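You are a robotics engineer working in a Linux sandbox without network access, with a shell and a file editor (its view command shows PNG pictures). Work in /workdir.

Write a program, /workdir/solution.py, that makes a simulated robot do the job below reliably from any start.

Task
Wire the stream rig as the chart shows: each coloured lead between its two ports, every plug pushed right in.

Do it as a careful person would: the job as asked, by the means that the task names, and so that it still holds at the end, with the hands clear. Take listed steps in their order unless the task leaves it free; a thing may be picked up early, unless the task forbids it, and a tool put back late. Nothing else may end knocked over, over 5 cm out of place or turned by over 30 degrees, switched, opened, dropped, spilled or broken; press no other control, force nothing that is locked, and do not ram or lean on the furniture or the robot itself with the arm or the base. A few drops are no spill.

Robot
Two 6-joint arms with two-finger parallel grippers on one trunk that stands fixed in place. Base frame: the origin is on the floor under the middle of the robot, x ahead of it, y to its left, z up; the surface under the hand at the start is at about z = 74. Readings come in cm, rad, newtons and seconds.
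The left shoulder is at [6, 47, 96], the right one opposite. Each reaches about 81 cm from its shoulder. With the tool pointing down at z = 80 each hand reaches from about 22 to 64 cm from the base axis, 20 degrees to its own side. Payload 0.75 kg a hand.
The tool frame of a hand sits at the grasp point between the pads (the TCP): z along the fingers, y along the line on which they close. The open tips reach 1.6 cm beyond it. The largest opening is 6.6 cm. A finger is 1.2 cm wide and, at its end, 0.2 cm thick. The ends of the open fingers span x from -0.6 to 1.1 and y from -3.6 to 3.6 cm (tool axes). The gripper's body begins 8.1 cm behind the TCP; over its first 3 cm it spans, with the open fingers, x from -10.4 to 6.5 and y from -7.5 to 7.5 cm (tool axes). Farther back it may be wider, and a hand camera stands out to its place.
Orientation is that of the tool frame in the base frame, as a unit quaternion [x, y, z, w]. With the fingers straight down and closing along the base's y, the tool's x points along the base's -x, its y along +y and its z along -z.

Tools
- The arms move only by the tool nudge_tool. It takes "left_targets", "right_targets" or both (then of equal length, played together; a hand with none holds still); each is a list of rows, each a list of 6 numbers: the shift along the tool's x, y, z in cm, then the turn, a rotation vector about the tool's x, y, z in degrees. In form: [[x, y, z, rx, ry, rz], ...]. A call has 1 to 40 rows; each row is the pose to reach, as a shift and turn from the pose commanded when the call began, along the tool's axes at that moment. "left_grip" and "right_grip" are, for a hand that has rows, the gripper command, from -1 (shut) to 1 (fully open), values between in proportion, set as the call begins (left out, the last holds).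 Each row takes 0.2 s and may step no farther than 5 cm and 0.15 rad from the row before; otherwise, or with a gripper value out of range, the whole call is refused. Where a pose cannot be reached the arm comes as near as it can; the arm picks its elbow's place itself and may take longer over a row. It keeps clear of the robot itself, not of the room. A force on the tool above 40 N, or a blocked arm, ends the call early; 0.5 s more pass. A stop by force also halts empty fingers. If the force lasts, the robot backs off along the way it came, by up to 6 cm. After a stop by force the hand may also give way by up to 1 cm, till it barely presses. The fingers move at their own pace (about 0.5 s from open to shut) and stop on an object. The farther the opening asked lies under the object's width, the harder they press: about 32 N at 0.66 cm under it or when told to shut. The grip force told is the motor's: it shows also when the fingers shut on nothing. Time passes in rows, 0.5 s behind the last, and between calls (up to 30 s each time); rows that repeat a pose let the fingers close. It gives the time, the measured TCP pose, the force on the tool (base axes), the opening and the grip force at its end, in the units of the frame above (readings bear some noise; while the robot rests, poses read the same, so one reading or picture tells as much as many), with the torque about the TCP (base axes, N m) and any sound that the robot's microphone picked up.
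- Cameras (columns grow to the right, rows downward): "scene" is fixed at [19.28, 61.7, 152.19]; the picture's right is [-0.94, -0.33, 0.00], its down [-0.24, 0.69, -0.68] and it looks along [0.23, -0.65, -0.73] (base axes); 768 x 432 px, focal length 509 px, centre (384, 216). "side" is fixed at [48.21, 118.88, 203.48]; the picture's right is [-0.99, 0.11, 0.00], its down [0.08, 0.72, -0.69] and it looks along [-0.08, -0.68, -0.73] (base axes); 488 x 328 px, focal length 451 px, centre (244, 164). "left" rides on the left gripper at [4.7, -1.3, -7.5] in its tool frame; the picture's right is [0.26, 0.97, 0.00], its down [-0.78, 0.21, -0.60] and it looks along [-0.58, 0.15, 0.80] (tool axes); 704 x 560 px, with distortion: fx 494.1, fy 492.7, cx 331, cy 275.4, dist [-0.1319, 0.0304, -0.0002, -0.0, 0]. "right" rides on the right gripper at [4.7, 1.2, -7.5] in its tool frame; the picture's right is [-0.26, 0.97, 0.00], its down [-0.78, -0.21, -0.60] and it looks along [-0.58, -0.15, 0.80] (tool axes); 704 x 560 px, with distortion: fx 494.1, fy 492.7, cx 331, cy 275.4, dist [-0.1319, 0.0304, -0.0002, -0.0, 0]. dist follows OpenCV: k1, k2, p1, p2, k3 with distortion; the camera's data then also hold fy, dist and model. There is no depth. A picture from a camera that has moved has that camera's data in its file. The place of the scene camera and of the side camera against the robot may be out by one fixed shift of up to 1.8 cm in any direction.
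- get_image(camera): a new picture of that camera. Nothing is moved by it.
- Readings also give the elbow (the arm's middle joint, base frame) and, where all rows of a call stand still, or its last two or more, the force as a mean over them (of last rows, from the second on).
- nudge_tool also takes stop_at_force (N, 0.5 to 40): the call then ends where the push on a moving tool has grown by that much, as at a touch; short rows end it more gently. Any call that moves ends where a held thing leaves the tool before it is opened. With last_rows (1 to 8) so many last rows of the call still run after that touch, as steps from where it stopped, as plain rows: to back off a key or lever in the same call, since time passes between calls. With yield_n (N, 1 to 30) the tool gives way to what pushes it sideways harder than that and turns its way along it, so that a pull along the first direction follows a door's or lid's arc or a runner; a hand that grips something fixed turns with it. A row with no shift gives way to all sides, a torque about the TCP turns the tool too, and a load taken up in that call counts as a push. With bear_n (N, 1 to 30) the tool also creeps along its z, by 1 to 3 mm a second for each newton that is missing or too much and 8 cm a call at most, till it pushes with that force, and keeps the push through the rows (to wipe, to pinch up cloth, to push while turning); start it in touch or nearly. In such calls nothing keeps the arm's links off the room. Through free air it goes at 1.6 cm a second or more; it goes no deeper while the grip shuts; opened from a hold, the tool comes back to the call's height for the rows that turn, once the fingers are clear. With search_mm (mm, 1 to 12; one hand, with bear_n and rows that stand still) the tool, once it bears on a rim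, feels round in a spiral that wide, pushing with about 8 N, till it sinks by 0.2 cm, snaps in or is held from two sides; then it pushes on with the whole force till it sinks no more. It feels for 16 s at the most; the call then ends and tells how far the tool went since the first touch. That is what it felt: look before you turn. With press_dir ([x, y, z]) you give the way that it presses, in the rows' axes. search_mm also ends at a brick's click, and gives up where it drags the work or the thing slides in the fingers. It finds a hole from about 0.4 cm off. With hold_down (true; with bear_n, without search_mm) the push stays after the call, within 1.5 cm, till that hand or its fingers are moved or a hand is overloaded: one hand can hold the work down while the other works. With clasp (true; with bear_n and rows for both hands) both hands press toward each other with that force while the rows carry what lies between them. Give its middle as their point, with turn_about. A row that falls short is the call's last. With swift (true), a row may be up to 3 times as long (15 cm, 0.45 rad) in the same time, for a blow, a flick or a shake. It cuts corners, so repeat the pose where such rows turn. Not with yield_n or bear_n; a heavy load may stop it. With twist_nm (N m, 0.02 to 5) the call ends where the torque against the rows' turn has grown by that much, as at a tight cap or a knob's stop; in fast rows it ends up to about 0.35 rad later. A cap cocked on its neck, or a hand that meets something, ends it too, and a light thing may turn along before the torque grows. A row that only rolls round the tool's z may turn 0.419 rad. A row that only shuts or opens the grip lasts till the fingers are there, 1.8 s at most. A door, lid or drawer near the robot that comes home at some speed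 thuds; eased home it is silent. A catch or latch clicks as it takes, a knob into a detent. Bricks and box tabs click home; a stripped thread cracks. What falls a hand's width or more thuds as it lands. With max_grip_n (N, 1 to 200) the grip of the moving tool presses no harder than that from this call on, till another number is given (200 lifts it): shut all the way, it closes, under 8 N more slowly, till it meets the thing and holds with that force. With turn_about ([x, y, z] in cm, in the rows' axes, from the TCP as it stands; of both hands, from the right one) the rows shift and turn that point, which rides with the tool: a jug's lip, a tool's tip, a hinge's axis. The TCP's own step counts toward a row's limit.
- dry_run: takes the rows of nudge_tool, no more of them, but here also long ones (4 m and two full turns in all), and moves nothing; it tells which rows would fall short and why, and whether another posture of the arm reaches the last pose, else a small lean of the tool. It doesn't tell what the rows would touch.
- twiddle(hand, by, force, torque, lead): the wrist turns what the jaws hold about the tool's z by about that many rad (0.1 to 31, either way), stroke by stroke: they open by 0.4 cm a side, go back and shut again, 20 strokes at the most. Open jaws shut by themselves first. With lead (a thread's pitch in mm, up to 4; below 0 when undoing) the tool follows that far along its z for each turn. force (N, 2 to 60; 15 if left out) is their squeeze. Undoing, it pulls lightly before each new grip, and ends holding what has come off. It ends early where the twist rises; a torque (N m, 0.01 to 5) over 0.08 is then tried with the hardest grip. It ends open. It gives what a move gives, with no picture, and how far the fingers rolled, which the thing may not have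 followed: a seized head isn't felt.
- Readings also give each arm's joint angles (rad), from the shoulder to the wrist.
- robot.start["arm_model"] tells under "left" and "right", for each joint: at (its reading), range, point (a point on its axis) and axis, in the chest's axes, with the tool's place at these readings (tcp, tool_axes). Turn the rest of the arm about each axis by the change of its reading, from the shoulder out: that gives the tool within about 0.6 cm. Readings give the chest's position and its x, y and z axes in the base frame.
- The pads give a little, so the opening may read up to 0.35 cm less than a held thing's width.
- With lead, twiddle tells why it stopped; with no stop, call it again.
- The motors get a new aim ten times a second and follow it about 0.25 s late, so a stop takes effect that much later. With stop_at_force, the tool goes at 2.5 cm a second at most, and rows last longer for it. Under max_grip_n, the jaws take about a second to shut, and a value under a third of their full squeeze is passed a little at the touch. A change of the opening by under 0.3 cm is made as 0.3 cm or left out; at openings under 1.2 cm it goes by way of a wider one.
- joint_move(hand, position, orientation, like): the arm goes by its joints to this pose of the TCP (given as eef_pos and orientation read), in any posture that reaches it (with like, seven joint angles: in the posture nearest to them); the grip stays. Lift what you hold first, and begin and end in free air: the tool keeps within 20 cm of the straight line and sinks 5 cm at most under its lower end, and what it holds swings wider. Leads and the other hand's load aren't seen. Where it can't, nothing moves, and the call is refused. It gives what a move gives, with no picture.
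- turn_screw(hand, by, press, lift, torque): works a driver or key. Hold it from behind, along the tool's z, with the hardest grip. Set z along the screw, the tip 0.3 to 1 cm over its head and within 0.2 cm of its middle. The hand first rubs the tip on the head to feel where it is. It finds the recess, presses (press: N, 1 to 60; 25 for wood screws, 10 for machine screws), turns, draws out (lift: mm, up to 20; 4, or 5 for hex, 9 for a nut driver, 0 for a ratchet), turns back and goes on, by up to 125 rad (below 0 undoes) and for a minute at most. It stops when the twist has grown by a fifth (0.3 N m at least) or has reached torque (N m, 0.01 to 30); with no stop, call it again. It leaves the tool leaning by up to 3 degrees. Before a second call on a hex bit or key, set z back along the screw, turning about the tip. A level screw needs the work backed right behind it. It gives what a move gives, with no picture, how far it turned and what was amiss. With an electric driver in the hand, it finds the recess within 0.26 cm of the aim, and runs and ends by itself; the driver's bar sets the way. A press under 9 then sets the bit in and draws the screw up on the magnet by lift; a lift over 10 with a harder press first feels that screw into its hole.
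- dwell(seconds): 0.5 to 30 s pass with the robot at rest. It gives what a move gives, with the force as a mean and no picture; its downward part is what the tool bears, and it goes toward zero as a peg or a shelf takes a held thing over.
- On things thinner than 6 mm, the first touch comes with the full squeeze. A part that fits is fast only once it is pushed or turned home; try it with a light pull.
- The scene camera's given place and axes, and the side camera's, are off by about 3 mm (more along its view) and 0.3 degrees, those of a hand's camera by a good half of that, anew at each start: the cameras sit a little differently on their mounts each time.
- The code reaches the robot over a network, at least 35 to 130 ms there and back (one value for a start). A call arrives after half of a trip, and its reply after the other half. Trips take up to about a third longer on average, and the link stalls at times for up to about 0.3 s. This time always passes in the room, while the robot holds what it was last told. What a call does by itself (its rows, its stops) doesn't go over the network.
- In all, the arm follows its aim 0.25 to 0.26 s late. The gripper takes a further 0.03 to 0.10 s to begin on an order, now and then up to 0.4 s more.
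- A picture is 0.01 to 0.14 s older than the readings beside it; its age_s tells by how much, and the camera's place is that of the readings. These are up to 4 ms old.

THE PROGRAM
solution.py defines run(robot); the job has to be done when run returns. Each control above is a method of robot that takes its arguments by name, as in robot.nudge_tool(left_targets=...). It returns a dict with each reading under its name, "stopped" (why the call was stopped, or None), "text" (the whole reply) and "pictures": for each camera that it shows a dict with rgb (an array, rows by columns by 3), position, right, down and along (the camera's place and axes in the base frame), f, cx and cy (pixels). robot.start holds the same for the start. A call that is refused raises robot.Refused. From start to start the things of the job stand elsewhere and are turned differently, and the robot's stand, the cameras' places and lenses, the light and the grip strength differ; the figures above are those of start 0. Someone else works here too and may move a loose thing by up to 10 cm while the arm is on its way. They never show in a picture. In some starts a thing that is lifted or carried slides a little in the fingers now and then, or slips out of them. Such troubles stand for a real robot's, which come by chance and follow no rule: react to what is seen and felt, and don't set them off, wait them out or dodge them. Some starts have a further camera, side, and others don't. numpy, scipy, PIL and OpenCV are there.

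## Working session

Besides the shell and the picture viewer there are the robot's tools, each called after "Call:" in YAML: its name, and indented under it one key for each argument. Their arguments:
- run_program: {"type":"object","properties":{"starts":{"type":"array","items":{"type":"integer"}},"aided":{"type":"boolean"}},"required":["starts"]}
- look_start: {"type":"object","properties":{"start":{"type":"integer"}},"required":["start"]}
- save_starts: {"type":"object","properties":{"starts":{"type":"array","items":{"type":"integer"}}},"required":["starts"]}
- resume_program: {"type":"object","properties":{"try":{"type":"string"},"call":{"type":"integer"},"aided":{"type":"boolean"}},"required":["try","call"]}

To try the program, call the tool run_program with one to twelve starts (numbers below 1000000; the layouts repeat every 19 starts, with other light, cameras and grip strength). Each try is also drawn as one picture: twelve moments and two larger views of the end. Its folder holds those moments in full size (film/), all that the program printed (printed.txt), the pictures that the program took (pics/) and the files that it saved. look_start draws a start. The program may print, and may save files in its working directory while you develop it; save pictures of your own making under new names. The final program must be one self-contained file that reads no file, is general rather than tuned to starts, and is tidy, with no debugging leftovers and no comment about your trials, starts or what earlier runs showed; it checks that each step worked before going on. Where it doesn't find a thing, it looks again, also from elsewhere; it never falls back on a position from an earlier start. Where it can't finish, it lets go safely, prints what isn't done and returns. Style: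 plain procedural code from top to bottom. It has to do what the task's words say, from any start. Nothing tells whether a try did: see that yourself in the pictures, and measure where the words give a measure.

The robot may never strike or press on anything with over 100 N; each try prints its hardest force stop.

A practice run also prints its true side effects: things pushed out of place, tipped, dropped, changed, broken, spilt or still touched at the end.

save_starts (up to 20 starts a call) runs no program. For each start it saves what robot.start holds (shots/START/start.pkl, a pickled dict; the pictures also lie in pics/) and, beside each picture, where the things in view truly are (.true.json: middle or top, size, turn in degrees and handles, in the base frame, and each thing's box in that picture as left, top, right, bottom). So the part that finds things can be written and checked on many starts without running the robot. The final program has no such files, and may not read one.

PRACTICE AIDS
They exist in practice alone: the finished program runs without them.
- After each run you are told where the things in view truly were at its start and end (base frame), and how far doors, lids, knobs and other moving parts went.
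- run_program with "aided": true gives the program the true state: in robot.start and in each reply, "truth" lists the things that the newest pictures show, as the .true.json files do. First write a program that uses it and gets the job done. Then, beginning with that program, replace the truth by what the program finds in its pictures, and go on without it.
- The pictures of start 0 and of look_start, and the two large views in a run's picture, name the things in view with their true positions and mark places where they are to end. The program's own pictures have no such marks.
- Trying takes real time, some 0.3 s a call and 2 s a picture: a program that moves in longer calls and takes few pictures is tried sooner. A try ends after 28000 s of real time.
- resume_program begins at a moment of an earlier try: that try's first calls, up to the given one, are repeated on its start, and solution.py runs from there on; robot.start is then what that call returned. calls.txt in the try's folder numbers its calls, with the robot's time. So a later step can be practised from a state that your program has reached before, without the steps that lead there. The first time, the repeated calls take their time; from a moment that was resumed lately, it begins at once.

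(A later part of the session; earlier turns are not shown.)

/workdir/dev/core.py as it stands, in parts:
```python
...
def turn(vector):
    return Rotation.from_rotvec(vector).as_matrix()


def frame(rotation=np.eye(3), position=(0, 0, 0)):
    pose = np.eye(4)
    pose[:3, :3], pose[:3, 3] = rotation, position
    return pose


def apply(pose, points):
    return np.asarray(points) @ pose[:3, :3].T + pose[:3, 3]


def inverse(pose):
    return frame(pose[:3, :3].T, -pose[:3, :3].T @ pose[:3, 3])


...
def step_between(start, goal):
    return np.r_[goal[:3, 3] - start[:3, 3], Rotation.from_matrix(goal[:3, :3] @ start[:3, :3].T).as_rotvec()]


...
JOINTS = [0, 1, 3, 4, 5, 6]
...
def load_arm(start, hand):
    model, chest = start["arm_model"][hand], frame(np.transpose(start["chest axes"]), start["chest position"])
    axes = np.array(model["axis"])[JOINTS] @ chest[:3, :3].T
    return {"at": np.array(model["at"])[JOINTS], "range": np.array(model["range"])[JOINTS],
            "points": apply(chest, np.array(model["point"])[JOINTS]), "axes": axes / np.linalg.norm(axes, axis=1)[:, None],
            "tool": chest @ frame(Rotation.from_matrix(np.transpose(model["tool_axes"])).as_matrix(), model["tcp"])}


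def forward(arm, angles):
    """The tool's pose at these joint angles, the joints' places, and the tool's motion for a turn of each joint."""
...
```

View /workdir/view/a.png

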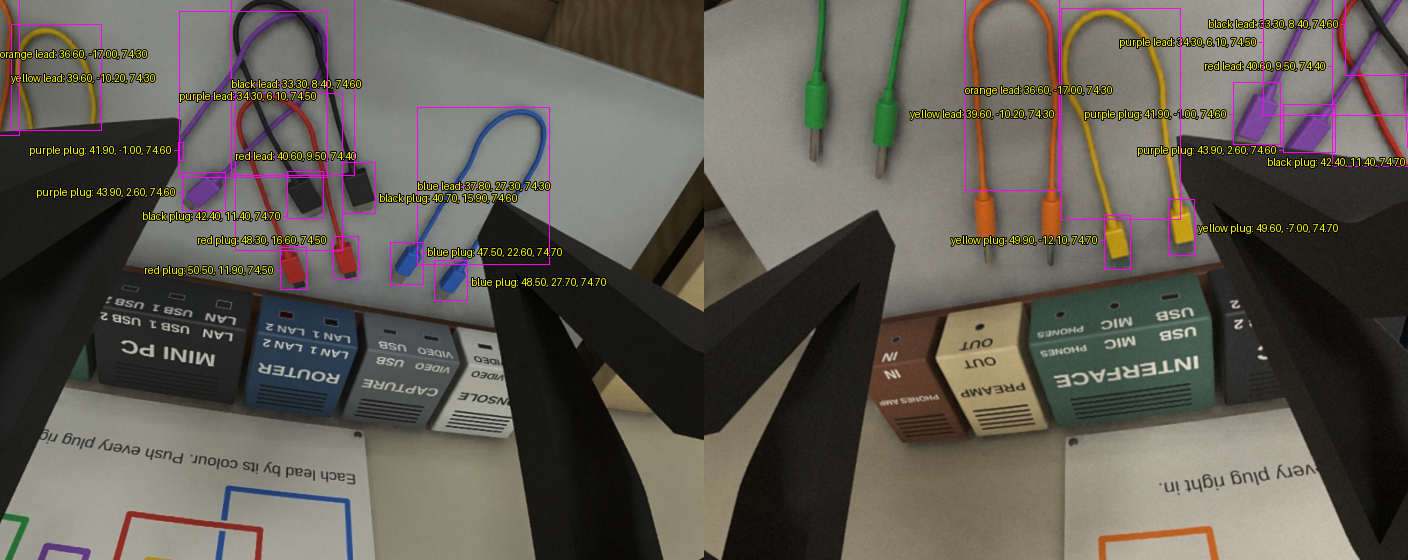

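```bash
cd /workdir; cat > dev/t_fit.py <<'EOF'
import sys,pickle; sys.path.insert(0,'/workdir/dev')
from core import *
from scipy.optimize import least_squares
np.set_printoptions(precision=3,suppress=True,linewidth=200)
def torque(arm,q):
    pose,pts,J=forward(arm,q)
    axes=J[3:].T
    # point masses: link i carries mass at place
    ms=[(1,(pts[1]+pts[2])/2,0.8),(2,(pts[2]+pts[3])/2,0.3),(3,(pts[2]+pts[4])/2+0.25*(pts[4]-pts[2]),0.4),(4,pts[4]+0.2*(pose[:3,3]-pts[4]),0.1),(5,apply(pose,[0.5,0,-10]),0.5)]
    t=np.zeros(6)
    for i,p,m in ms:
        for j in range(i+1): t[j]+=axes[j]@np.cross((p-pts[j])/100,[0,0,-9.81*m])
    return t
def run(s,rig0,mode):
    st=pickle.load(open(f'shots/{s}/start.pkl','rb')); D=pickle.load(open(f'dev/cal{s}.pkl','rb'))
    D=[d for d in D if d[5]>15]
    arms={h:load_arm(st,h) for h in('left','right')}
    pre=[]
    for h,q,read,cam,ev,n in D:
        pose,pts,J=forward(arms[h],q)
        pre.append((torque(arms[h],q),pose))
    N=30
    def errs(x):
        rig=frame(turn([0,0,x[3]]),np.array(rig0)+x[:3]); out=[]
        for (h,q,read,cam,ev,n),(t,pose) in zip(D,pre):
            p=x[4:4+N] if h=='left' else x[4+N:]
            dq=p[:6]*1.0
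            if 'c' in mode: dq=dq+p[12:18]*t
            if 'b' in mode: dq=dq+p[18:24]*np.tanh(t/0.05)
            if 'g' in mode: dq=dq+p[24:30]*(q-np.array([.6,.5,0,0,1,0]))
            T=forward(arms[h],q+dq)[0]@inverse(pose)@read@frame(turn(p[9:12]),p[6:9])
            out.append(step_between(inverse(rig)@T,cam))
        return np.array(out)
    prior=np.r_[3,3,.3,.03,np.tile(np.r_[[.05]*6,[.2]*3,[.004]*3,[.03]*6,[.02]*6,[.02]*6],2)]
    W=[np.linalg.cholesky(np.linalg.inv(np.linalg.inv(d[4])+np.diag([.03]*3+[.001]*3)**2)).T for d in D]
    f=lambda x:np.r_[np.concatenate([w@e for w,e in zip(W,errs(x))]),x/prior]
    r=least_squares(f,np.zeros(4+2*N),loss='soft_l1',x_scale=prior,max_nfev=12)
    e=errs(r.x)
    print(s,mode,'cost %.0f'%r.cost,'rms pos',np.sqrt((e[:,:3]**2).mean(0)),'deg',np.degrees(np.sqrt((e[:,3:]**2).mean(0))),'rig',r.x[:4])
    for k in(0,1):
        p=r.x[4+N*k:4+N*(k+1)]
        print('  off',np.degrees(p[:6]).round(2),'mount',p[6:9].round(2),np.degrees(p[9:12]).round(2),'\n   c',np.degrees(p[12:18]).round(2),'b',np.degrees(p[18:24]).round(2),'g',p[24:30])
    return D,e,pre
if __name__=='__main__':
  for s,rig in((4,[53.5,0,74]),(8,[49.5,-2,74])):
    for mode in('','c','cb','cg','cbg'):
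        D,e,pre=run(s,rig,mode)
  for d,ee,p in zip(D,e,pre): print(d[0],d[1].round(2),p[0].round(2),ee[:3].round(2),np.degrees(ee[3:]).round(2))
EOF
time python3 dev/t_fit.py
```

```text
4  cost 88 rms pos [0.03  0.048 0.072] deg [0.075 0.071 0.08 ] rig [0.241 2.532 0.454 0.015]
  off [-1.59 -0.65  0.59  3.6   1.1   4.99] mount [0.09 0.06 0.26] [ 0.24 -0.1  -0.13] 
   c [ 0.  0. -0.  0.  0. -0.] b [-0. -0. -0.  0.  0. -0.] g [ 0. -0.  0. -0. -0. -0.]
  off [ 0.91 -0.2   0.02 -0.39 -2.33  0.2 ] mount [-0.16  0.18 -0.  ] [ 0.03 -0.05 -0.01] 
   c [0. 0. 0. 0. 0. 0.] b [0. 0. 0. 0. 0. 0.] g [0. 0. 0. 0. 0. 0.]
4 c cost 1222 rms pos [0.158 0.303 0.204] deg [0.38  0.568 1.11 ] rig [ 0.746  1.929  0.036 -0.012]
  off [-2.66  0.58 -0.36  4.18  0.24  3.57] mount [-0.   -0.    0.01] [ 0.01  0.01 -0.02] 
   c [-0.    0.09 -0.4   0.14 -0.01 -0.  ] b [ 0. -0.  0. -0. -0. -0.] g [-0. -0.  0.  0. -0. -0.]
  off [ 0.33 -0.21  0.12  0.07 -1.99  0.67] mount [-0.01 -0.01 -0.01] [-0.    0.    0.01] 
   c [0.   0.01 0.   0.01 0.02 0.  ] b [0. 0. 0. 0. 0. 0.] g [0. 0. 0. 0. 0. 0.]
4 cb cost 3043 rms pos [0.325 0.567 0.633] deg [1.954 1.002 2.277] rig [ 0.412  1.326  0.012 -0.008]
  off [-1.52  0.28 -0.04  1.55  0.2   1.47] mount [ 0.   -0.    0.01] [ 0.    0.   -0.01] 
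   c [ 0.    0.21 -0.08  0.05  0.   -0.  ] b [ 0.    0.05 -0.01  0.16  0.02 -0.  ] g [-0. -0. -0. -0.  0.  0.]
  off [ 0.25 -0.3   0.06  0.43 -0.97  0.32] mount [-0.01 -0.   -0.01] [0.   0.   0.01] 
   c [ 0.   -0.04  0.07  0.04  0.01  0.  ] b [-0.   -0.05  0.01  0.08  0.03  0.  ] g [0. 0. 0. 0. 0. 0.]
4 cg cost 1435 rms pos [0.18  0.349 0.204] deg [0.486 0.602 1.34 ] rig [ 0.686  1.934  0.035 -0.012]
  off [-2.56  0.57 -0.34  3.98  0.22  3.4 ] mount [-0.   -0.    0.01] [ 0.01  0.01 -0.02] 
   c [ 0.    0.1  -0.39  0.13 -0.01 -0.  ] b [ 0.  0. -0.  0. -0. -0.] g [-0.002 -0.002 -0.001 -0.004 -0.     0.011]
  off [ 0.33 -0.23  0.1   0.11 -1.97  0.61] mount [-0.01 -0.01 -0.01] [-0.    0.    0.01] 
   c [ 0.    0.   -0.01  0.01  0.01  0.  ] b [-0.  0. -0. -0.  0.  0.] g [ 0.002  0.001  0.001 -0.     0.001  0.001]
4 cbg cost 1238 rms pos [0.173 0.298 0.194] deg [0.308 0.667 1.05 ] rig [ 0.695  1.896  0.029 -0.012]
  off [-2.49  0.44 -0.31  3.58  0.26  3.12] mount [-0.   -0.    0.01] [ 0.01  0.01 -0.02] 
   c [-0.    0.1  -0.33  0.12 -0.   -0.  ] b [-0.    0.07 -0.05  0.37  0.   -0.  ] g [-0.002 -0.001 -0.001 -0.004 -0.     0.01 ]
  off [ 0.27 -0.31  0.08  0.16 -1.96  0.54] mount [-0.01 -0.01 -0.01] [-0.    0.    0.01] 
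   c [ 0.    0.05 -0.02  0.02  0.01  0.  ] b [ 0.   -0.05  0.01  0.04  0.07  0.  ] g [ 0.002  0.001  0.    -0.001  0.001  0.001]
8  cost 280 rms pos [0.108 0.071 0.094] deg [0.147 0.225 0.148] rig [-0.632 -1.21   0.043  0.001]
  off [-1.79 -0.67  0.87  5.44 -1.11 -1.56] mount [ 0.04  0.02 -0.02] [ 0.01 -0.01  0.  ] 
   c [-0. -0.  0. -0. -0.  0.] b [ 0. -0.  0. -0.  0. -0.] g [-0. -0. -0.  0.  0. -0.]
  off [-0.91  0.17  0.13  1.16 -0.16  2.09] mount [-0.03  0.    0.03] [-0.   -0.    0.02] 
   c [0. 0. 0. 0. 0. 0.] b [0. 0. 0. 0. 0. 0.] g [0. 0. 0. 0. 0. 0.]
8 c cost 283 rms pos [0.107 0.078 0.104] deg [0.142 0.301 0.134] rig [-0.746 -1.076  0.069  0.004]
  off [-1.78 -0.84  0.44  5.51 -1.15 -1.5 ] mount [ 0.04  0.03 -0.01] [ 0.01 -0.01 -0.  ] 
   c [ 0.   -0.03  0.34  0.32 -0.11 -0.  ] b [-0. -0. -0. -0.  0.  0.] g [ 0.  0. -0. -0. -0. -0.]
  off [-0.75  0.41 -0.24  1.17 -0.18  2.07] mount [-0.03  0.    0.03] [-0.01 -0.    0.02] 
   c [-0.   -0.05  0.14  0.27 -0.11  0.  ] b [0. 0. 0. 0. 0. 0.] g [0. 0. 0. 0. 0. 0.]
8 cb cost 379 rms pos [0.093 0.153 0.083] deg [0.451 0.236 0.255] rig [-0.693 -1.085  0.028  0.003]
  off [-1.32 -0.64  0.23  3.7  -0.93  0.23] mount [ 0.02  0.01 -0.01] [ 0.01 -0.01 -0.01] 
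   c [-0.    0.03  0.33  0.16 -0.03 -0.  ] b [-0.   -0.1   0.04  0.41 -0.14 -0.  ] g [-0. -0. -0.  0.  0.  0.]
  off [-0.88  0.52 -0.09  1.18 -0.21  1.88] mount [-0.01 -0.    0.01] [ 0.   -0.    0.01] 
   c [-0.   -0.07  0.05  0.11 -0.01  0.  ] b [ 0.    0.08 -0.01  0.15 -0.01  0.  ] g [0. 0. 0. 0. 0. 0.]
8 cg cost 399 rms pos [0.099 0.168 0.076] deg [0.455 0.247 0.253] rig [-0.685 -1.131  0.023  0.003]
  off [-1.21 -0.52  0.28  3.76 -0.92  0.33] mount [ 0.02  0.01 -0.01] [ 0.01 -0.01 -0.01] 
   c [-0.    0.01  0.32  0.17 -0.04 -0.  ] b [ 0.  0.  0. -0.  0. -0.] g [-0.002  0.002 -0.001 -0.005 -0.     0.001]
  off [-0.95  0.41 -0.01  1.19 -0.33  1.62] mount [-0.01 -0.    0.01] [0.   0.   0.01] 
   c [-0.   -0.05  0.11  0.04 -0.02  0.  ] b [-0. -0. -0.  0. -0.  0.] g [ 0.001 -0.002 -0.001 -0.001  0.001  0.005]
8 cbg cost 400 rms pos [0.094 0.153 0.083] deg [0.537 0.252 0.183] rig [-0.687 -1.11   0.022  0.004]
  off [-1.21 -0.45  0.29  3.44 -0.86  0.3 ] mount [ 0.02  0.01 -0.01] [ 0.01 -0.01 -0.01] 
   c [-0.    0.    0.31  0.15 -0.03 -0.  ] b [-0.   -0.07  0.05  0.38 -0.13 -0.  ] g [-0.002  0.002 -0.001 -0.005 -0.     0.   ]
  off [-0.94  0.4  -0.03  1.17 -0.29  1.62] mount [-0.01 -0.    0.01] [ 0.   -0.    0.01] 
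   c [ 0.   -0.05  0.11  0.02 -0.01  0.  ] b [-0.    0.06 -0.    0.08 -0.02  0.  ] g [ 0.001 -0.002 -0.001 -0.     0.001  0.004]
left [ 0.41  0.04  2.11 -0.04  0.92  0.43] [ 0.    3.66  2.49  0.    0.02 -0.  ] [0.08 0.23 0.01] [-1.33 -0.03 -0.34]
left [ 0.45 -0.03  2.19 -0.04  0.91  0.48] [ 0.    3.31  2.46  0.01  0.02 -0.  ] [0.07 0.16 0.04] [-1.26  0.07 -0.25]
left [ 0.63  0.09  2.15 -0.16  0.76  0.74] [ 0.    3.78  2.36  0.03  0.05 -0.  ] [0.01 0.2  0.1 ] [-0.88  0.34 -0.35]
left [ 0.56  0.22  1.99 -0.13  0.78  0.64] [ 0.    4.49  2.4   0.03  0.05 -0.  ] [0.05 0.24 0.06] [-0.93  0.23 -0.31]
left [ 0.74  0.28  2.   -0.28  0.69  0.97] [ 0.    4.66  2.33  0.06  0.07 -0.  ] [-0.01  0.18  0.08] [-0.57  0.37 -0.31]
left [ 0.76  0.27  2.   -0.29  0.74  1.01] [0.   4.61 2.32 0.06 0.05 0.  ] [-0.02  0.18  0.08] [-0.61  0.42 -0.34]
left [ 0.91  0.22  2.03 -0.43  0.56  0.88] [ 0.    4.51  2.47  0.08  0.13 -0.  ] [0.1  0.24 0.06] [-0.33  0.14 -0.25]
left [ 0.91  0.26  2.03 -0.52  0.54  1.04] [ 0.    4.63  2.38  0.09  0.11 -0.  ] [0.07 0.26 0.  ] [-0.27  0.15 -0.27]
left [ 1.01  0.44  1.79 -0.8   0.65  1.45] [ 0.    5.55  2.5   0.17  0.03 -0.  ] [0.02 0.28 0.04] [-0.08  0.18 -0.25]
left [ 0.99  0.45  1.64 -0.71  0.84  1.43] [0.   5.76 2.7  0.21 0.04 0.  ] [-0.04  0.21  0.13] [-0.13  0.39 -0.24]
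left [ 1.12  0.5   1.75 -1.16  0.58  1.71] [ 0.    5.81  2.55  0.2  -0.04 -0.  ] [0.06 0.23 0.06] [ 0.04 -0.   -0.05]
left [ 1.03  0.52  1.71 -1.09  0.51  1.54] [ 0.    5.95  2.61  0.17  0.01 -0.  ] [0.15 0.29 0.09] [ 0.01 -0.11 -0.01]
left [ 1.23  0.72  1.32 -1.02  0.98  1.7 ] [ 0.    6.83  2.78  0.32 -0.06 -0.  ] [-0.06  0.18  0.15] [ 0.06  0.48 -0.11]
left [ 1.17  0.8   1.3  -1.07  0.87  1.72] [ 0.    7.02  2.72  0.29 -0.06 -0.  ] [-0.    0.17  0.13] [0.08 0.37 0.04]
left [ 1.14  0.62  1.55 -0.76  0.83  1.57] [ 0.    6.28  2.56  0.21 -0.   -0.  ] [-0.    0.13  0.16] [-0.1   0.57 -0.19]
left [ 1.03  0.53  1.56 -0.66  0.69  1.21] [ 0.    6.14  2.75  0.17  0.1  -0.  ] [0.07 0.26 0.15] [-0.16  0.18 -0.18]
left [ 1.02  0.39  1.92 -1.18  0.63  1.81] [ 0.    5.22  2.41  0.2  -0.08 -0.  ] [0.01 0.2  0.01] [ 0.12  0.19 -0.04]
left [ 1.06  0.46  1.86 -1.13  0.79  1.96] [ 0.    5.43  2.3   0.23 -0.13 -0.  ] [-0.12  0.2  -0.04] [ 0.09  0.43 -0.17]
left [ 0.77  0.19  2.03 -0.34  0.56  0.7 ] [ 0.    4.45  2.53  0.07  0.15 -0.  ] [0.05 0.19 0.01] [-0.31 -0.   -0.09]
left [ 0.74  0.23  2.05 -0.35  0.44  0.64] [ 0.    4.54  2.42  0.05  0.17 -0.  ] [ 0.09  0.27 -0.01] [-0.28 -0.04 -0.05]
left [0.5  0.26 1.84 0.   1.06 0.49] [ 0.    4.76  2.52 -0.01 -0.03  0.  ] [0.08 0.19 0.15] [-1.72  0.14 -0.34]
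left [0.5  0.3  1.83 0.   1.01 0.5 ] [ 0.    4.88  2.48 -0.01 -0.02 -0.  ] [0.08 0.18 0.11] [-1.6   0.15 -0.28]
left [ 0.8   0.36  1.85 -0.08  0.88  0.81] [0.   5.06 2.38 0.01 0.01 0.  ] [0.03 0.09 0.15] [-1.11  0.5  -0.28]
left [ 0.74  0.36  1.69 -0.05  1.02  0.49] [0.   5.31 2.63 0.01 0.02 0.  ] [0.06 0.15 0.13] [-1.33  0.25 -0.4 ]
left [ 1.13  0.43  1.68 -0.62  0.92  1.54] [ 0.    5.61  2.62  0.19  0.01 -0.  ] [-0.08  0.17  0.15] [-0.26  0.56 -0.42]
left [ 0.96  0.54  1.62 -0.6   0.71  1.23] [ 0.    6.02  2.62  0.15  0.08 -0.  ] [0.03 0.23 0.09] [-0.22  0.15 -0.21]
right [ 0.45 -0.04  2.17 -0.04  0.94  0.47] [ 0.    3.3   2.52  0.    0.02 -0.  ] [ 0.13 -0.04 -0.06] [ 0.15 -0.16  0.02]
right [ 0.38  0.18  2.08 -0.05  0.82  0.41] [0.   4.15 2.3  0.01 0.02 0.  ] [ 0.19 -0.05 -0.11] [ 0.15 -0.08  0.09]
right [ 0.57  0.18  2.05 -0.14  0.77  0.66] [0.   4.25 2.38 0.03 0.05 0.  ] [ 0.11  0.02 -0.09] [-0.02 -0.1  -0.05]
right [ 0.62  0.14  2.1  -0.15  0.77  0.72] [0.   4.03 2.36 0.03 0.05 0.  ] [ 0.1  -0.02 -0.08] [ 0.   -0.1  -0.05]
right [ 0.86  0.13  2.11 -0.31  0.78  1.23] [ 0.    4.01  2.38  0.08  0.04 -0.  ] [ 0.04 -0.06 -0.08] [-0.07 -0.13 -0.01]
right [ 0.78  0.13  2.05 -0.22  0.77  0.76] [0.   4.14 2.51 0.06 0.08 0.  ] [-0.02  0.    0.01] [-0.   -0.07 -0.  ]
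right [ 0.92  0.14  2.04 -0.36  0.6   0.75] [0.   4.27 2.59 0.08 0.15 0.  ] [-0.05 -0.06 -0.07] [ 0.13 -0.19  0.04]
right [ 0.92  0.17  1.98 -0.41  0.67  0.92] [ 0.    4.44  2.62  0.1   0.12 -0.  ] [-0.03 -0.07 -0.03] [ 0.09 -0.14  0.05]
right [ 1.02  0.47  1.67 -0.75  0.83  1.54] [0.   5.76 2.61 0.21 0.01 0.  ] [-0.07 -0.05 -0.03] [ 0.   -0.15  0.06]
right [ 1.05  0.47  1.72 -0.78  0.8   1.6 ] [ 0.    5.68  2.53  0.2  -0.01 -0.  ] [-0.06 -0.06 -0.07] [ 0.02 -0.27  0.07]
right [ 1.25  0.48  1.78 -1.1   0.76  1.83] [ 0.    5.65  2.45  0.24 -0.09  0.  ] [-0.1  -0.1  -0.02] [ 0.11 -0.25  0.07]
right [ 1.14  0.52  1.78 -1.18  0.61  1.78] [ 0.    5.78  2.42  0.2  -0.07  0.  ] [-0.04 -0.06 -0.05] [ 0.13 -0.32  0.09]
right [ 1.24  0.8   1.25 -1.    1.06  1.79] [ 0.    7.    2.72  0.33 -0.09  0.  ] [-0.21 -0.07 -0.01] [ 0.06 -0.02  0.04]
right [ 1.24  0.77  1.24 -0.97  1.07  1.7 ] [ 0.    6.97  2.77  0.33 -0.07  0.  ] [-0.25 -0.08 -0.05] [ 0.1  -0.15  0.06]
right [ 1.12  0.61  1.47 -0.73  0.92  1.58] [ 0.    6.37  2.68  0.23  0.   -0.  ] [-0.16 -0.1  -0.09] [ 0.07 -0.18  0.13]
right [ 1.19  0.61  1.48 -0.72  1.    1.73] [ 0.    6.31  2.62  0.24 -0.03 -0.  ] [-0.21 -0.12 -0.06] [-0.   -0.16  0.14]
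right [ 1.08  0.34  1.96 -1.13  0.7   1.82] [ 0.    5.    2.38  0.22 -0.1   0.  ] [ 0.   -0.02  0.01] [ 0.07 -0.32  0.01]
right [ 1.01  0.37  2.06 -1.53  0.47  2.05] [ 0.    4.94  2.2   0.15 -0.16 -0.  ] [ 0.06 -0.   -0.  ] [ 0.14 -0.47  0.07]
right [ 0.77  0.22  2.06 -0.36  0.52  0.71] [0.   4.47 2.4  0.06 0.14 0.  ] [ 0.04 -0.01 -0.05] [ 0.06 -0.11  0.03]
right [ 0.77  0.29  1.97 -0.5   0.55  1.02] [ 0.    4.82  2.43  0.09  0.11 -0.  ] [ 0.02 -0.02 -0.08] [-0.02 -0.24  0.05]
right [0.6  0.12 2.04 0.   0.99 0.6 ] [ 0.    4.02  2.41 -0.01 -0.03  0.  ] [ 0.08  0.02 -0.04] [ 0.04 -0.02 -0.05]
right [0.57 0.2  2.06 0.   0.88 0.57] [ 0.    4.2   2.26 -0.01 -0.02 -0.  ] [ 0.08  0.02 -0.07] [ 0.01 -0.02 -0.05]
right [ 0.84  0.29  1.94 -0.06  0.85  0.56] [0.   4.72 2.35 0.01 0.01 0.  ] [-0.04 -0.02 -0.08] [0.03 0.   0.01]
right [ 0.77  0.37  1.74 -0.09  0.99  0.96] [0.   5.28 2.55 0.02 0.01 0.  ] [-0.08  0.01 -0.07] [-0.07 -0.02  0.08]
right [ 0.98  0.49  1.55 -0.56  0.88  1.27] [0.   6.   2.77 0.18 0.07 0.  ] [-0.12 -0.01 -0.08] [-0.03 -0.2  -0.  ]
right [ 0.94  0.43  1.68 -0.44  0.64  0.82] [0.   5.71 2.74 0.11 0.16 0.  ] [-0.14  0.01 -0.1 ] [ 0.12 -0.19 -0.03]
real	0m53.622s
user	1m3.086s
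sys	0m0.099s
```

```bash
cd /workdir; cat > dev/t_fit.py <<'EOF'
import sys,pickle; sys.path.insert(0,'/workdir/dev')
from core import *
np.set_printoptions(precision=3,suppress=True,linewidth=200)
def torque(arm,q):
    pose,pts,J=forward(arm,q)
    axes=J[3:].T
    ms=[(1,(pts[1]+pts[2])/2,0.8),(2,(pts[2]+pts[3])/2,0.3),(3,(pts[2]+pts[4])/2+0.25*(pts[4]-pts[2]),0.4),(4,pts[4]+0.2*(pose[:3,3]-pts[4]),0.1),(5,apply(pose,[0.5,0,-10]),0.5)]
    t=np.zeros(6)
    for i,p,m in ms:
        for j in range(i+1): t[j]+=axes[j]@np.cross((p-pts[j])/100,[0,0,-9.81*m])
    return t
def run(s,rig0,mode):
    st=pickle.load(open(f'shots/{s}/start.pkl','rb')); D=pickle.load(open(f'dev/cal{s}.pkl','rb'))
    D=[d for d in D if d[5]>15]
    arms={h:load_arm(st,h) for h in('left','right')}
    pre=[]
    for h,q,read,cam,ev,n in D:
        pose,pts,J=forward(arms[h],q)
        pre.append((torque(arms[h],q),pose))
    N=30
    def errs(x):
        rig=frame(turn([0,0,x[3]]),np.array(rig0)+x[:3]); out=[]
        for (h,q,read,cam,ev,n),(t,pose) in zip(D,pre):
            p=x[5:5+N] if h=='left' else x[5+N:]
            dq=p[:6]*1.0
            if 'c' in mode: dq=dq+p[12:18]*t
            if 'b' in mode: dq=dq+p[18:24]*np.tanh(t/0.05)
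            if 'g' in mode: dq=dq+p[24:30]*(q-np.array([.6,.5,0,0,1,0]))
            T=forward(arms[h],q+dq)[0]@inverse(pose)@read@frame(turn(p[9:12]),p[6:9])
            T=inverse(rig)@T
            if 's' in mode: T[:3,3]=(T[:3,3]-[0,0,3.6])*(1+x[4])+[0,0,3.6]
            out.append(step_between(T,cam))
        return np.array(out)
    prior=np.r_[3,3,1,.03,.02,np.tile(np.r_[[.05]*6,[.2]*3,[.004]*3,[.03]*6,[.02]*6,[.02]*6],2)]
    W=[np.linalg.cholesky(np.linalg.inv(np.linalg.inv(d[4])+np.diag([.02]*3+[.0005]*3)**2)).T for d in D]
    f=lambda x:np.r_[np.concatenate([w@e for w,e in zip(W,errs(x))]),x/prior]
    x=np.zeros(5+2*N)
    for it in range(5):
        r=f(x)
        if it in(0,2): J=np.stack([(f(x+1e-5*e)-r)/1e-5 for e in np.eye(len(x))],1)
        x=x-np.linalg.lstsq(J,r,rcond=None)[0]
    sd=np.sqrt(np.diag(np.linalg.inv(J.T@J)))
    e=errs(x)
    print(s,mode,'cost %.0f'%(f(x)**2).sum(),'rms pos',np.sqrt((e[:,:3]**2).mean(0)),'deg',np.degrees(np.sqrt((e[:,3:]**2).mean(0))),'rig',x[:5],sd[:5])
    for k in(0,1):
        p=x[5+N*k:5+N*(k+1)]
        print('  off',np.degrees(p[:6]).round(2),'mount',p[6:9].round(2),np.degrees(p[9:12]).round(2),'\n   c',np.degrees(p[12:18]).round(2),'b',np.degrees(p[18:24]).round(2),'g',p[24:30])
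    return D,e,pre
if __name__=='__main__':
  for s,rig in((4,[53.5,0,74]),(8,[49.5,-2,74])):
    for mode in('','s','cs','cbs','cbgs'):
        D,e,pre=run(s,rig,mode)
EOF
time python3 dev/t_fit.py
```

```text
4  cost 138 rms pos [0.025 0.035 0.043] deg [0.046 0.079 0.065] rig [0.389 2.451 0.423 0.013 0.   ] [0.029 0.044 0.032 0.001 0.02 ]
  off [-1.79 -0.31  0.18  3.52  1.15  4.66] mount [0.06 0.1  0.15] [ 0.32 -0.12 -0.17] 
   c [-0.  0. -0. -0.  0. -0.] b [ 0. -0. -0. -0.  0.  0.] g [ 0. -0.  0. -0. -0. -0.]
  off [ 0.74 -0.15 -0.02 -0.41 -2.35  0.19] mount [-0.14  0.18  0.01] [ 0.04 -0.04 -0.02] 
   c [0. 0. 0. 0. 0. 0.] b [-0.  0.  0.  0. -0. -0.] g [0. 0. 0. 0. 0. 0.]
4 s cost 138 rms pos [0.025 0.035 0.043] deg [0.046 0.079 0.065] rig [ 0.39   2.451  0.422  0.013 -0.   ] [0.034 0.044 0.034 0.001 0.   ]
  off [-1.79 -0.31  0.18  3.52  1.14  4.66] mount [0.06 0.1  0.15] [ 0.32 -0.12 -0.17] 
   c [0. 0. 0. 0. 0. 0.] b [ 0.  0. -0.  0. -0. -0.] g [ 0.  0.  0. -0. -0. -0.]
  off [ 0.74 -0.15 -0.02 -0.41 -2.35  0.19] mount [-0.14  0.18  0.01] [ 0.04 -0.04 -0.02] 
   c [ 0. -0.  0.  0.  0.  0.] b [ 0.  0. -0.  0.  0. -0.] g [0. 0. 0. 0. 0. 0.]
4 cs cost 128 rms pos [0.025 0.033 0.043] deg [0.042 0.083 0.059] rig [0.363 2.431 0.443 0.013 0.   ] [0.04  0.047 0.053 0.001 0.001]
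  off [-1.79 -0.23  0.12  3.5   1.17  4.67] mount [0.05 0.09 0.11] [ 0.33 -0.14 -0.18] 
   c [ 0.   -0.01  0.02  0.03 -0.26 -0.04] b [-0.  0. -0.  0.  0.  0.] g [ 0.  0.  0.  0. -0.  0.]
  off [ 0.75 -0.28  0.06 -0.48 -2.33  0.25] mount [-0.14  0.18 -0.  ] [ 0.09 -0.03 -0.01] 
   c [ 0.    0.01 -0.01  0.05 -0.24  0.08] b [ 0.  0.  0. -0. -0.  0.] g [ 0.  0. -0.  0. -0.  0.]
4 cbs cost 119 rms pos [0.024 0.033 0.041] deg [0.041 0.077 0.059] rig [ 0.397  2.437  0.42   0.013 -0.   ] [0.042 0.048 0.054 0.001 0.001]
  off [-1.8  -0.16  0.09  3.46  1.17  4.64] mount [0.06 0.1  0.12] [ 0.33 -0.16 -0.19] 
   c [-0.   -0.01  0.01 -0.17 -0.14 -0.04] b [ 0.   -0.03  0.01  0.1  -0.   -0.33] g [-0.  0. -0. -0.  0. -0.]
  off [ 0.72 -0.19  0.03 -0.49 -2.32  0.23] mount [-0.13  0.18 -0.01] [ 0.09 -0.01  0.  ] 
   c [ 0.    0.01 -0.02 -0.02 -0.6   0.06] b [ 0.   -0.03  0.    0.04  0.05  0.51] g [ 0.  0. -0.  0.  0.  0.]
4 cbgs cost 98 rms pos [0.02 0.03 0.04] deg [0.037 0.069 0.049] rig [0.338 2.366 0.45  0.012 0.002] [0.052 0.07  0.062 0.001 0.001]
  off [-1.72 -0.38  0.69  3.41  1.2   4.74] mount [0.03 0.1  0.12] [ 0.36 -0.19 -0.2 ] 
   c [-0.    0.04 -0.13 -0.53 -0.19  0.01] b [ 0.   -0.06  0.11  0.05  0.02  0.11] g [-0.003 -0.008 -0.004 -0.004 -0.001 -0.002]
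  off [ 0.65 -0.49  0.68 -0.43 -2.3   0.14] mount [-0.11  0.16 -0.06] [0.06 0.01 0.01] 
   c [ 0.    0.07 -0.17  0.14 -0.71  0.05] b [-0.   -0.08  0.11  0.04  0.07  0.41] g [-0.    -0.008 -0.003  0.001  0.002  0.001]
8  cost 215 rms pos [0.038 0.033 0.034] deg [0.046 0.079 0.081] rig [-0.646 -1.125  0.508  0.    -0.   ] [0.028 0.039 0.029 0.001 0.02 ]
  off [-1.49 -0.59  0.36  5.03 -0.69 -1.23] mount [ 0.34  0.23 -0.16] [ 0.08  0.04 -0.01] 
   c [-0. -0.  0.  0. -0.  0.] b [-0.  0. -0. -0.  0. -0.] g [-0.  0.  0. -0.  0. -0.]
  off [-0.65  0.06 -0.15  1.3   0.19  2.12] mount [-0.13  0.22 -0.02] [-0.1  -0.01  0.04] 
   c [-0.  0. -0.  0.  0.  0.] b [ 0.  0. -0.  0.  0.  0.] g [ 0.  0.  0. -0.  0.  0.]
8 s cost 215 rms pos [0.037 0.033 0.034] deg [0.045 0.08  0.08 ] rig [-0.657 -1.125  0.514  0.     0.   ] [0.031 0.039 0.03  0.001 0.   ]
  off [-1.48 -0.6   0.36  5.04 -0.68 -1.23] mount [ 0.34  0.23 -0.16] [ 0.07  0.04 -0.01] 
   c [ 0. -0.  0.  0.  0. -0.] b [-0. -0.  0.  0.  0.  0.] g [-0. -0.  0. -0.  0. -0.]
  off [-0.64  0.06 -0.14  1.31  0.19  2.11] mount [-0.13  0.22 -0.02] [-0.11 -0.01  0.04] 
   c [-0.  0.  0.  0.  0.  0.] b [ 0.  0.  0. -0. -0.  0.] g [ 0.  0.  0. -0.  0.  0.]
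8 cs cost 184 rms pos [0.034 0.031 0.031] deg [0.046 0.077 0.071] rig [-0.688 -1.126  0.538 -0.     0.001] [0.035 0.042 0.05  0.001 0.   ]
  off [-1.5  -0.54  0.2   4.99 -0.67 -1.29] mount [ 0.29  0.26 -0.16] [ 0.02 -0.04 -0.07] 
   c [ 0.   -0.02  0.1   0.62  0.01 -0.12] b [-0.  0. -0. -0.  0.  0.] g [ 0.  0. -0.  0. -0.  0.]
  off [-0.6  -0.24 -0.12  1.29  0.18  2.21] mount [-0.1   0.2   0.01] [-0.06 -0.06 -0.01] 
   c [-0.    0.03  0.04 -0.17 -0.18  0.01] b [ 0.  0.  0.  0. -0. -0.] g [0. 0. 0. 0. 0. 0.]
8 cbs cost 178 rms pos [0.033 0.031 0.031] deg [0.045 0.077 0.068] rig [-0.695 -1.114  0.526 -0.001  0.001] [0.037 0.042 0.051 0.001 0.   ]
  off [-1.48 -0.49  0.22  4.98 -0.68 -1.28] mount [ 0.31  0.26 -0.15] [ 0.01 -0.04 -0.07] 
   c [ 0.   -0.01  0.09  0.54  0.69 -0.1 ] b [-0.   -0.08  0.03  0.03 -0.07 -0.88] g [-0.  0.  0. -0. -0. -0.]
  off [-0.59 -0.19 -0.11  1.31  0.17  2.22] mount [-0.09  0.2   0.01] [-0.06 -0.07 -0.01] 
   c [-0.    0.03  0.04 -0.1  -0.19  0.  ] b [ 0.   -0.03 -0.02 -0.03 -0.    0.03] g [ 0.  0.  0. -0.  0.  0.]
8 cbgs cost 121 rms pos [0.022 0.032 0.031] deg [0.045 0.073 0.063] rig [-0.773 -1.215  0.53  -0.002  0.006] [0.045 0.059 0.06  0.001 0.001]
  off [-1.29  0.28  0.83  4.92 -0.72 -1.1 ] mount [ 0.26  0.26 -0.16] [ 0.06 -0.06 -0.09] 
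   c [ 0.   -0.14  0.01  0.11  0.43 -0.03] b [ 0.    0.05  0.13 -0.06 -0.03 -0.3 ] g [-0.006  0.001 -0.007 -0.004 -0.002 -0.002]
  off [-0.67 -0.11  1.1   1.37  0.06  2.2 ] mount [-0.03  0.14 -0.01] [-0.13 -0.06 -0.01] 
   c [-0.   -0.01 -0.1   0.36 -0.36  0.02] b [ 0.   -0.02  0.18 -0.07  0.01  0.14] g [-0.001 -0.005 -0.008  0.002 -0.002  0.001]
real	0m13.011s
user	0m15.257s
sys	0m0.099s
```

```bash
cd /workdir; python3 - <<'EOF'
import sys,pickle,json; sys.path.insert(0,'dev')
from core import *
np.set_printoptions(precision=3,suppress=True,linewidth=200)
for s in range(19):
    st=pickle.load(open(f'shots/{s}/start.pkl','rb'))
    T=json.load(open(f'shots/{s}/pics/000_scene.true.json'))['things']
    P=[t for t in T if 'plug' in t['name']]
    a=load_arm(st,'left'); q=np.array(st['left_joint angles'])[JOINTS]
    d=step_between(forward(a,q)[0],frame(Rotation.from_quat(st['left_orientation']).as_matrix(),st['left_eef_pos']))
    print(s,np.median([t['foot_top_z'][0] for t in P]),st['chest position'],[t['tilt'] for t in P],d)
print(a['range'])
st=pickle.load(open(f'shots/4/start.pkl','rb'))
for e in pickle.load(open('runs/005_start4/log.pkl','rb'))[::6]:
    h=e['cam'];a=load_arm(st,h); q=np.array(e['r'][h+'_joint angles'])[JOINTS]
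    print(step_between(forward(a,q)[0],frame(Rotation.from_quat(e['r'][h+'_orientation']).as_matrix(),e['r'][h+'_eef_pos'])))
EOF
```

```text
0 74.0 [-0.03, -0.0, 96.01] [90, 90, 90, 90, 90, 86, 87, 89, 90, 90] [ 0.04   0.017 -0.016 -0.     0.001  0.   ]
1 74.0 [0.01, -0.02, 95.99] [90, 90, 90, 90, 90, 90, 90, 90, 90, 90] [ 0.025  0.019  0.035 -0.    -0.    -0.   ]
2 74.0 [-0.01, 0.01, 96.01] [90, 90, 90, 90, 90, 90, 90, 90, 90, 90] [ 0.039 -0.008  0.019  0.    -0.     0.   ]
3 74.0 [0.01, 0.01, 95.99] [90, 90, 90, 90, 90, 87, 90, 90, 90, 90] [-0.022 -0.046  0.018  0.    -0.002 -0.002]
4 74.0 [-0.01, 0.02, 95.99] [90, 90, 90, 90, 90, 90, 90, 89, 90, 90] [ 0.018 -0.001  0.008  0.001 -0.    -0.001]
5 74.0 [0.0, 0.0, 95.99] [90, 90, 90, 90, 90, 89, 90, 90, 90, 90] [-0.01  -0.028  0.029 -0.002 -0.     0.001]
6 74.0 [-0.01, 0.0, 96.01] [90, 90, 90, 90, 90, 90, 90, 90, 87, 90] [ 0.031 -0.003 -0.086  0.002  0.001  0.   ]
7 74.0 [0.0, -0.01, 96.01] [90, 90, 90, 90, 90, 90, 90, 87, 90, 90] [-0.032  0.012 -0.052  0.001 -0.001 -0.001]
8 74.0 [0.02, 0.01, 95.99] [90, 90, 90, 90, 90, 87, 90, 90, 90, 90] [-0.009 -0.007  0.03   0.    -0.002 -0.   ]
9 74.0 [0.01, -0.01, 96.0] [90, 90, 90, 90, 90, 90, 88, 90, 90, 90] [ 0.024  0.04   0.052 -0.001 -0.001 -0.001]
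10 74.0 [0.0, 0.01, 95.98] [90, 90, 90, 90, 87, 90, 90, 90, 90, 90] [-0.027 -0.024  0.032 -0.    -0.002 -0.002]
11 74.0 [0.01, 0.01, 96.01] [90, 90, 88, 90, 90, 90, 90, 90, 90, 90] [-0.024 -0.014  0.029 -0.     0.    -0.002]
12 74.0 [-0.01, 0.0, 96.02] [90, 90, 90, 90, 90, 90, 90, 90, 90, 90] [-0.003 -0.065  0.043 -0.003 -0.002  0.   ]
13 74.0 [-0.01, 0.02, 96.0] [90, 90, 90, 90, 90, 90, 90, 89, 90, 90] [ 0.011 -0.064 -0.011 -0.002 -0.    -0.001]
14 74.0 [0.01, -0.0, 96.0] [90, 90, 90, 90, 90, 90, 90, 90, 90, 90] [-0.048 -0.015 -0.015  0.     0.001 -0.002]
15 74.0 [-0.0, 0.01, 96.0] [90, 90, 90, 90, 90, 90, 90, 90, 90, 90] [-0.037 -0.037 -0.045  0.     0.002  0.   ]
16 74.0 [0.01, -0.0, 96.01] [90, 90, 90, 90, 90, 90, 90, 90, 90, 90] [ 0.035  0.03  -0.032  0.    -0.002  0.   ]
17 74.0 [-0.01, -0.01, 96.01] [90, 90, 90, 90, 90, 90, 90, 90, 90, 90] [0.03  0.043 0.003 0.001 0.001 0.001]
18 74.0 [-0.0, 0.01, 96.0] [90, 90, 90, 90, 89, 90, 90, 90, 90, 90] [ 0.037  0.006  0.066 -0.002 -0.002  0.001]
[[-3.054  3.054]
 [-1.815  1.222]
 [ 0.035  3.107]
 [-3.054  3.054]
 [-1.833  2.199]
 [-3.054  3.054]]
[ 0.004 -0.022  0.026  0.001  0.    -0.001]
[-0.01  -0.064  0.042 -0.002 -0.001 -0.001]
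[ 0.     0.006 -0.022  0.001  0.    -0.   ]
[ 0.029 -0.005  0.044 -0.     0.001  0.001]
[ 0.017  0.018  0.075 -0.001  0.     0.003]
[ 0.047 -0.054  0.009 -0.    -0.001 -0.001]
[-0.004  0.019  0.023  0.001  0.     0.   ]
[-0.021  0.018  0.014  0.001 -0.001  0.001]
[ 0.021 -0.049 -0.016 -0.001  0.001 -0.001]
```

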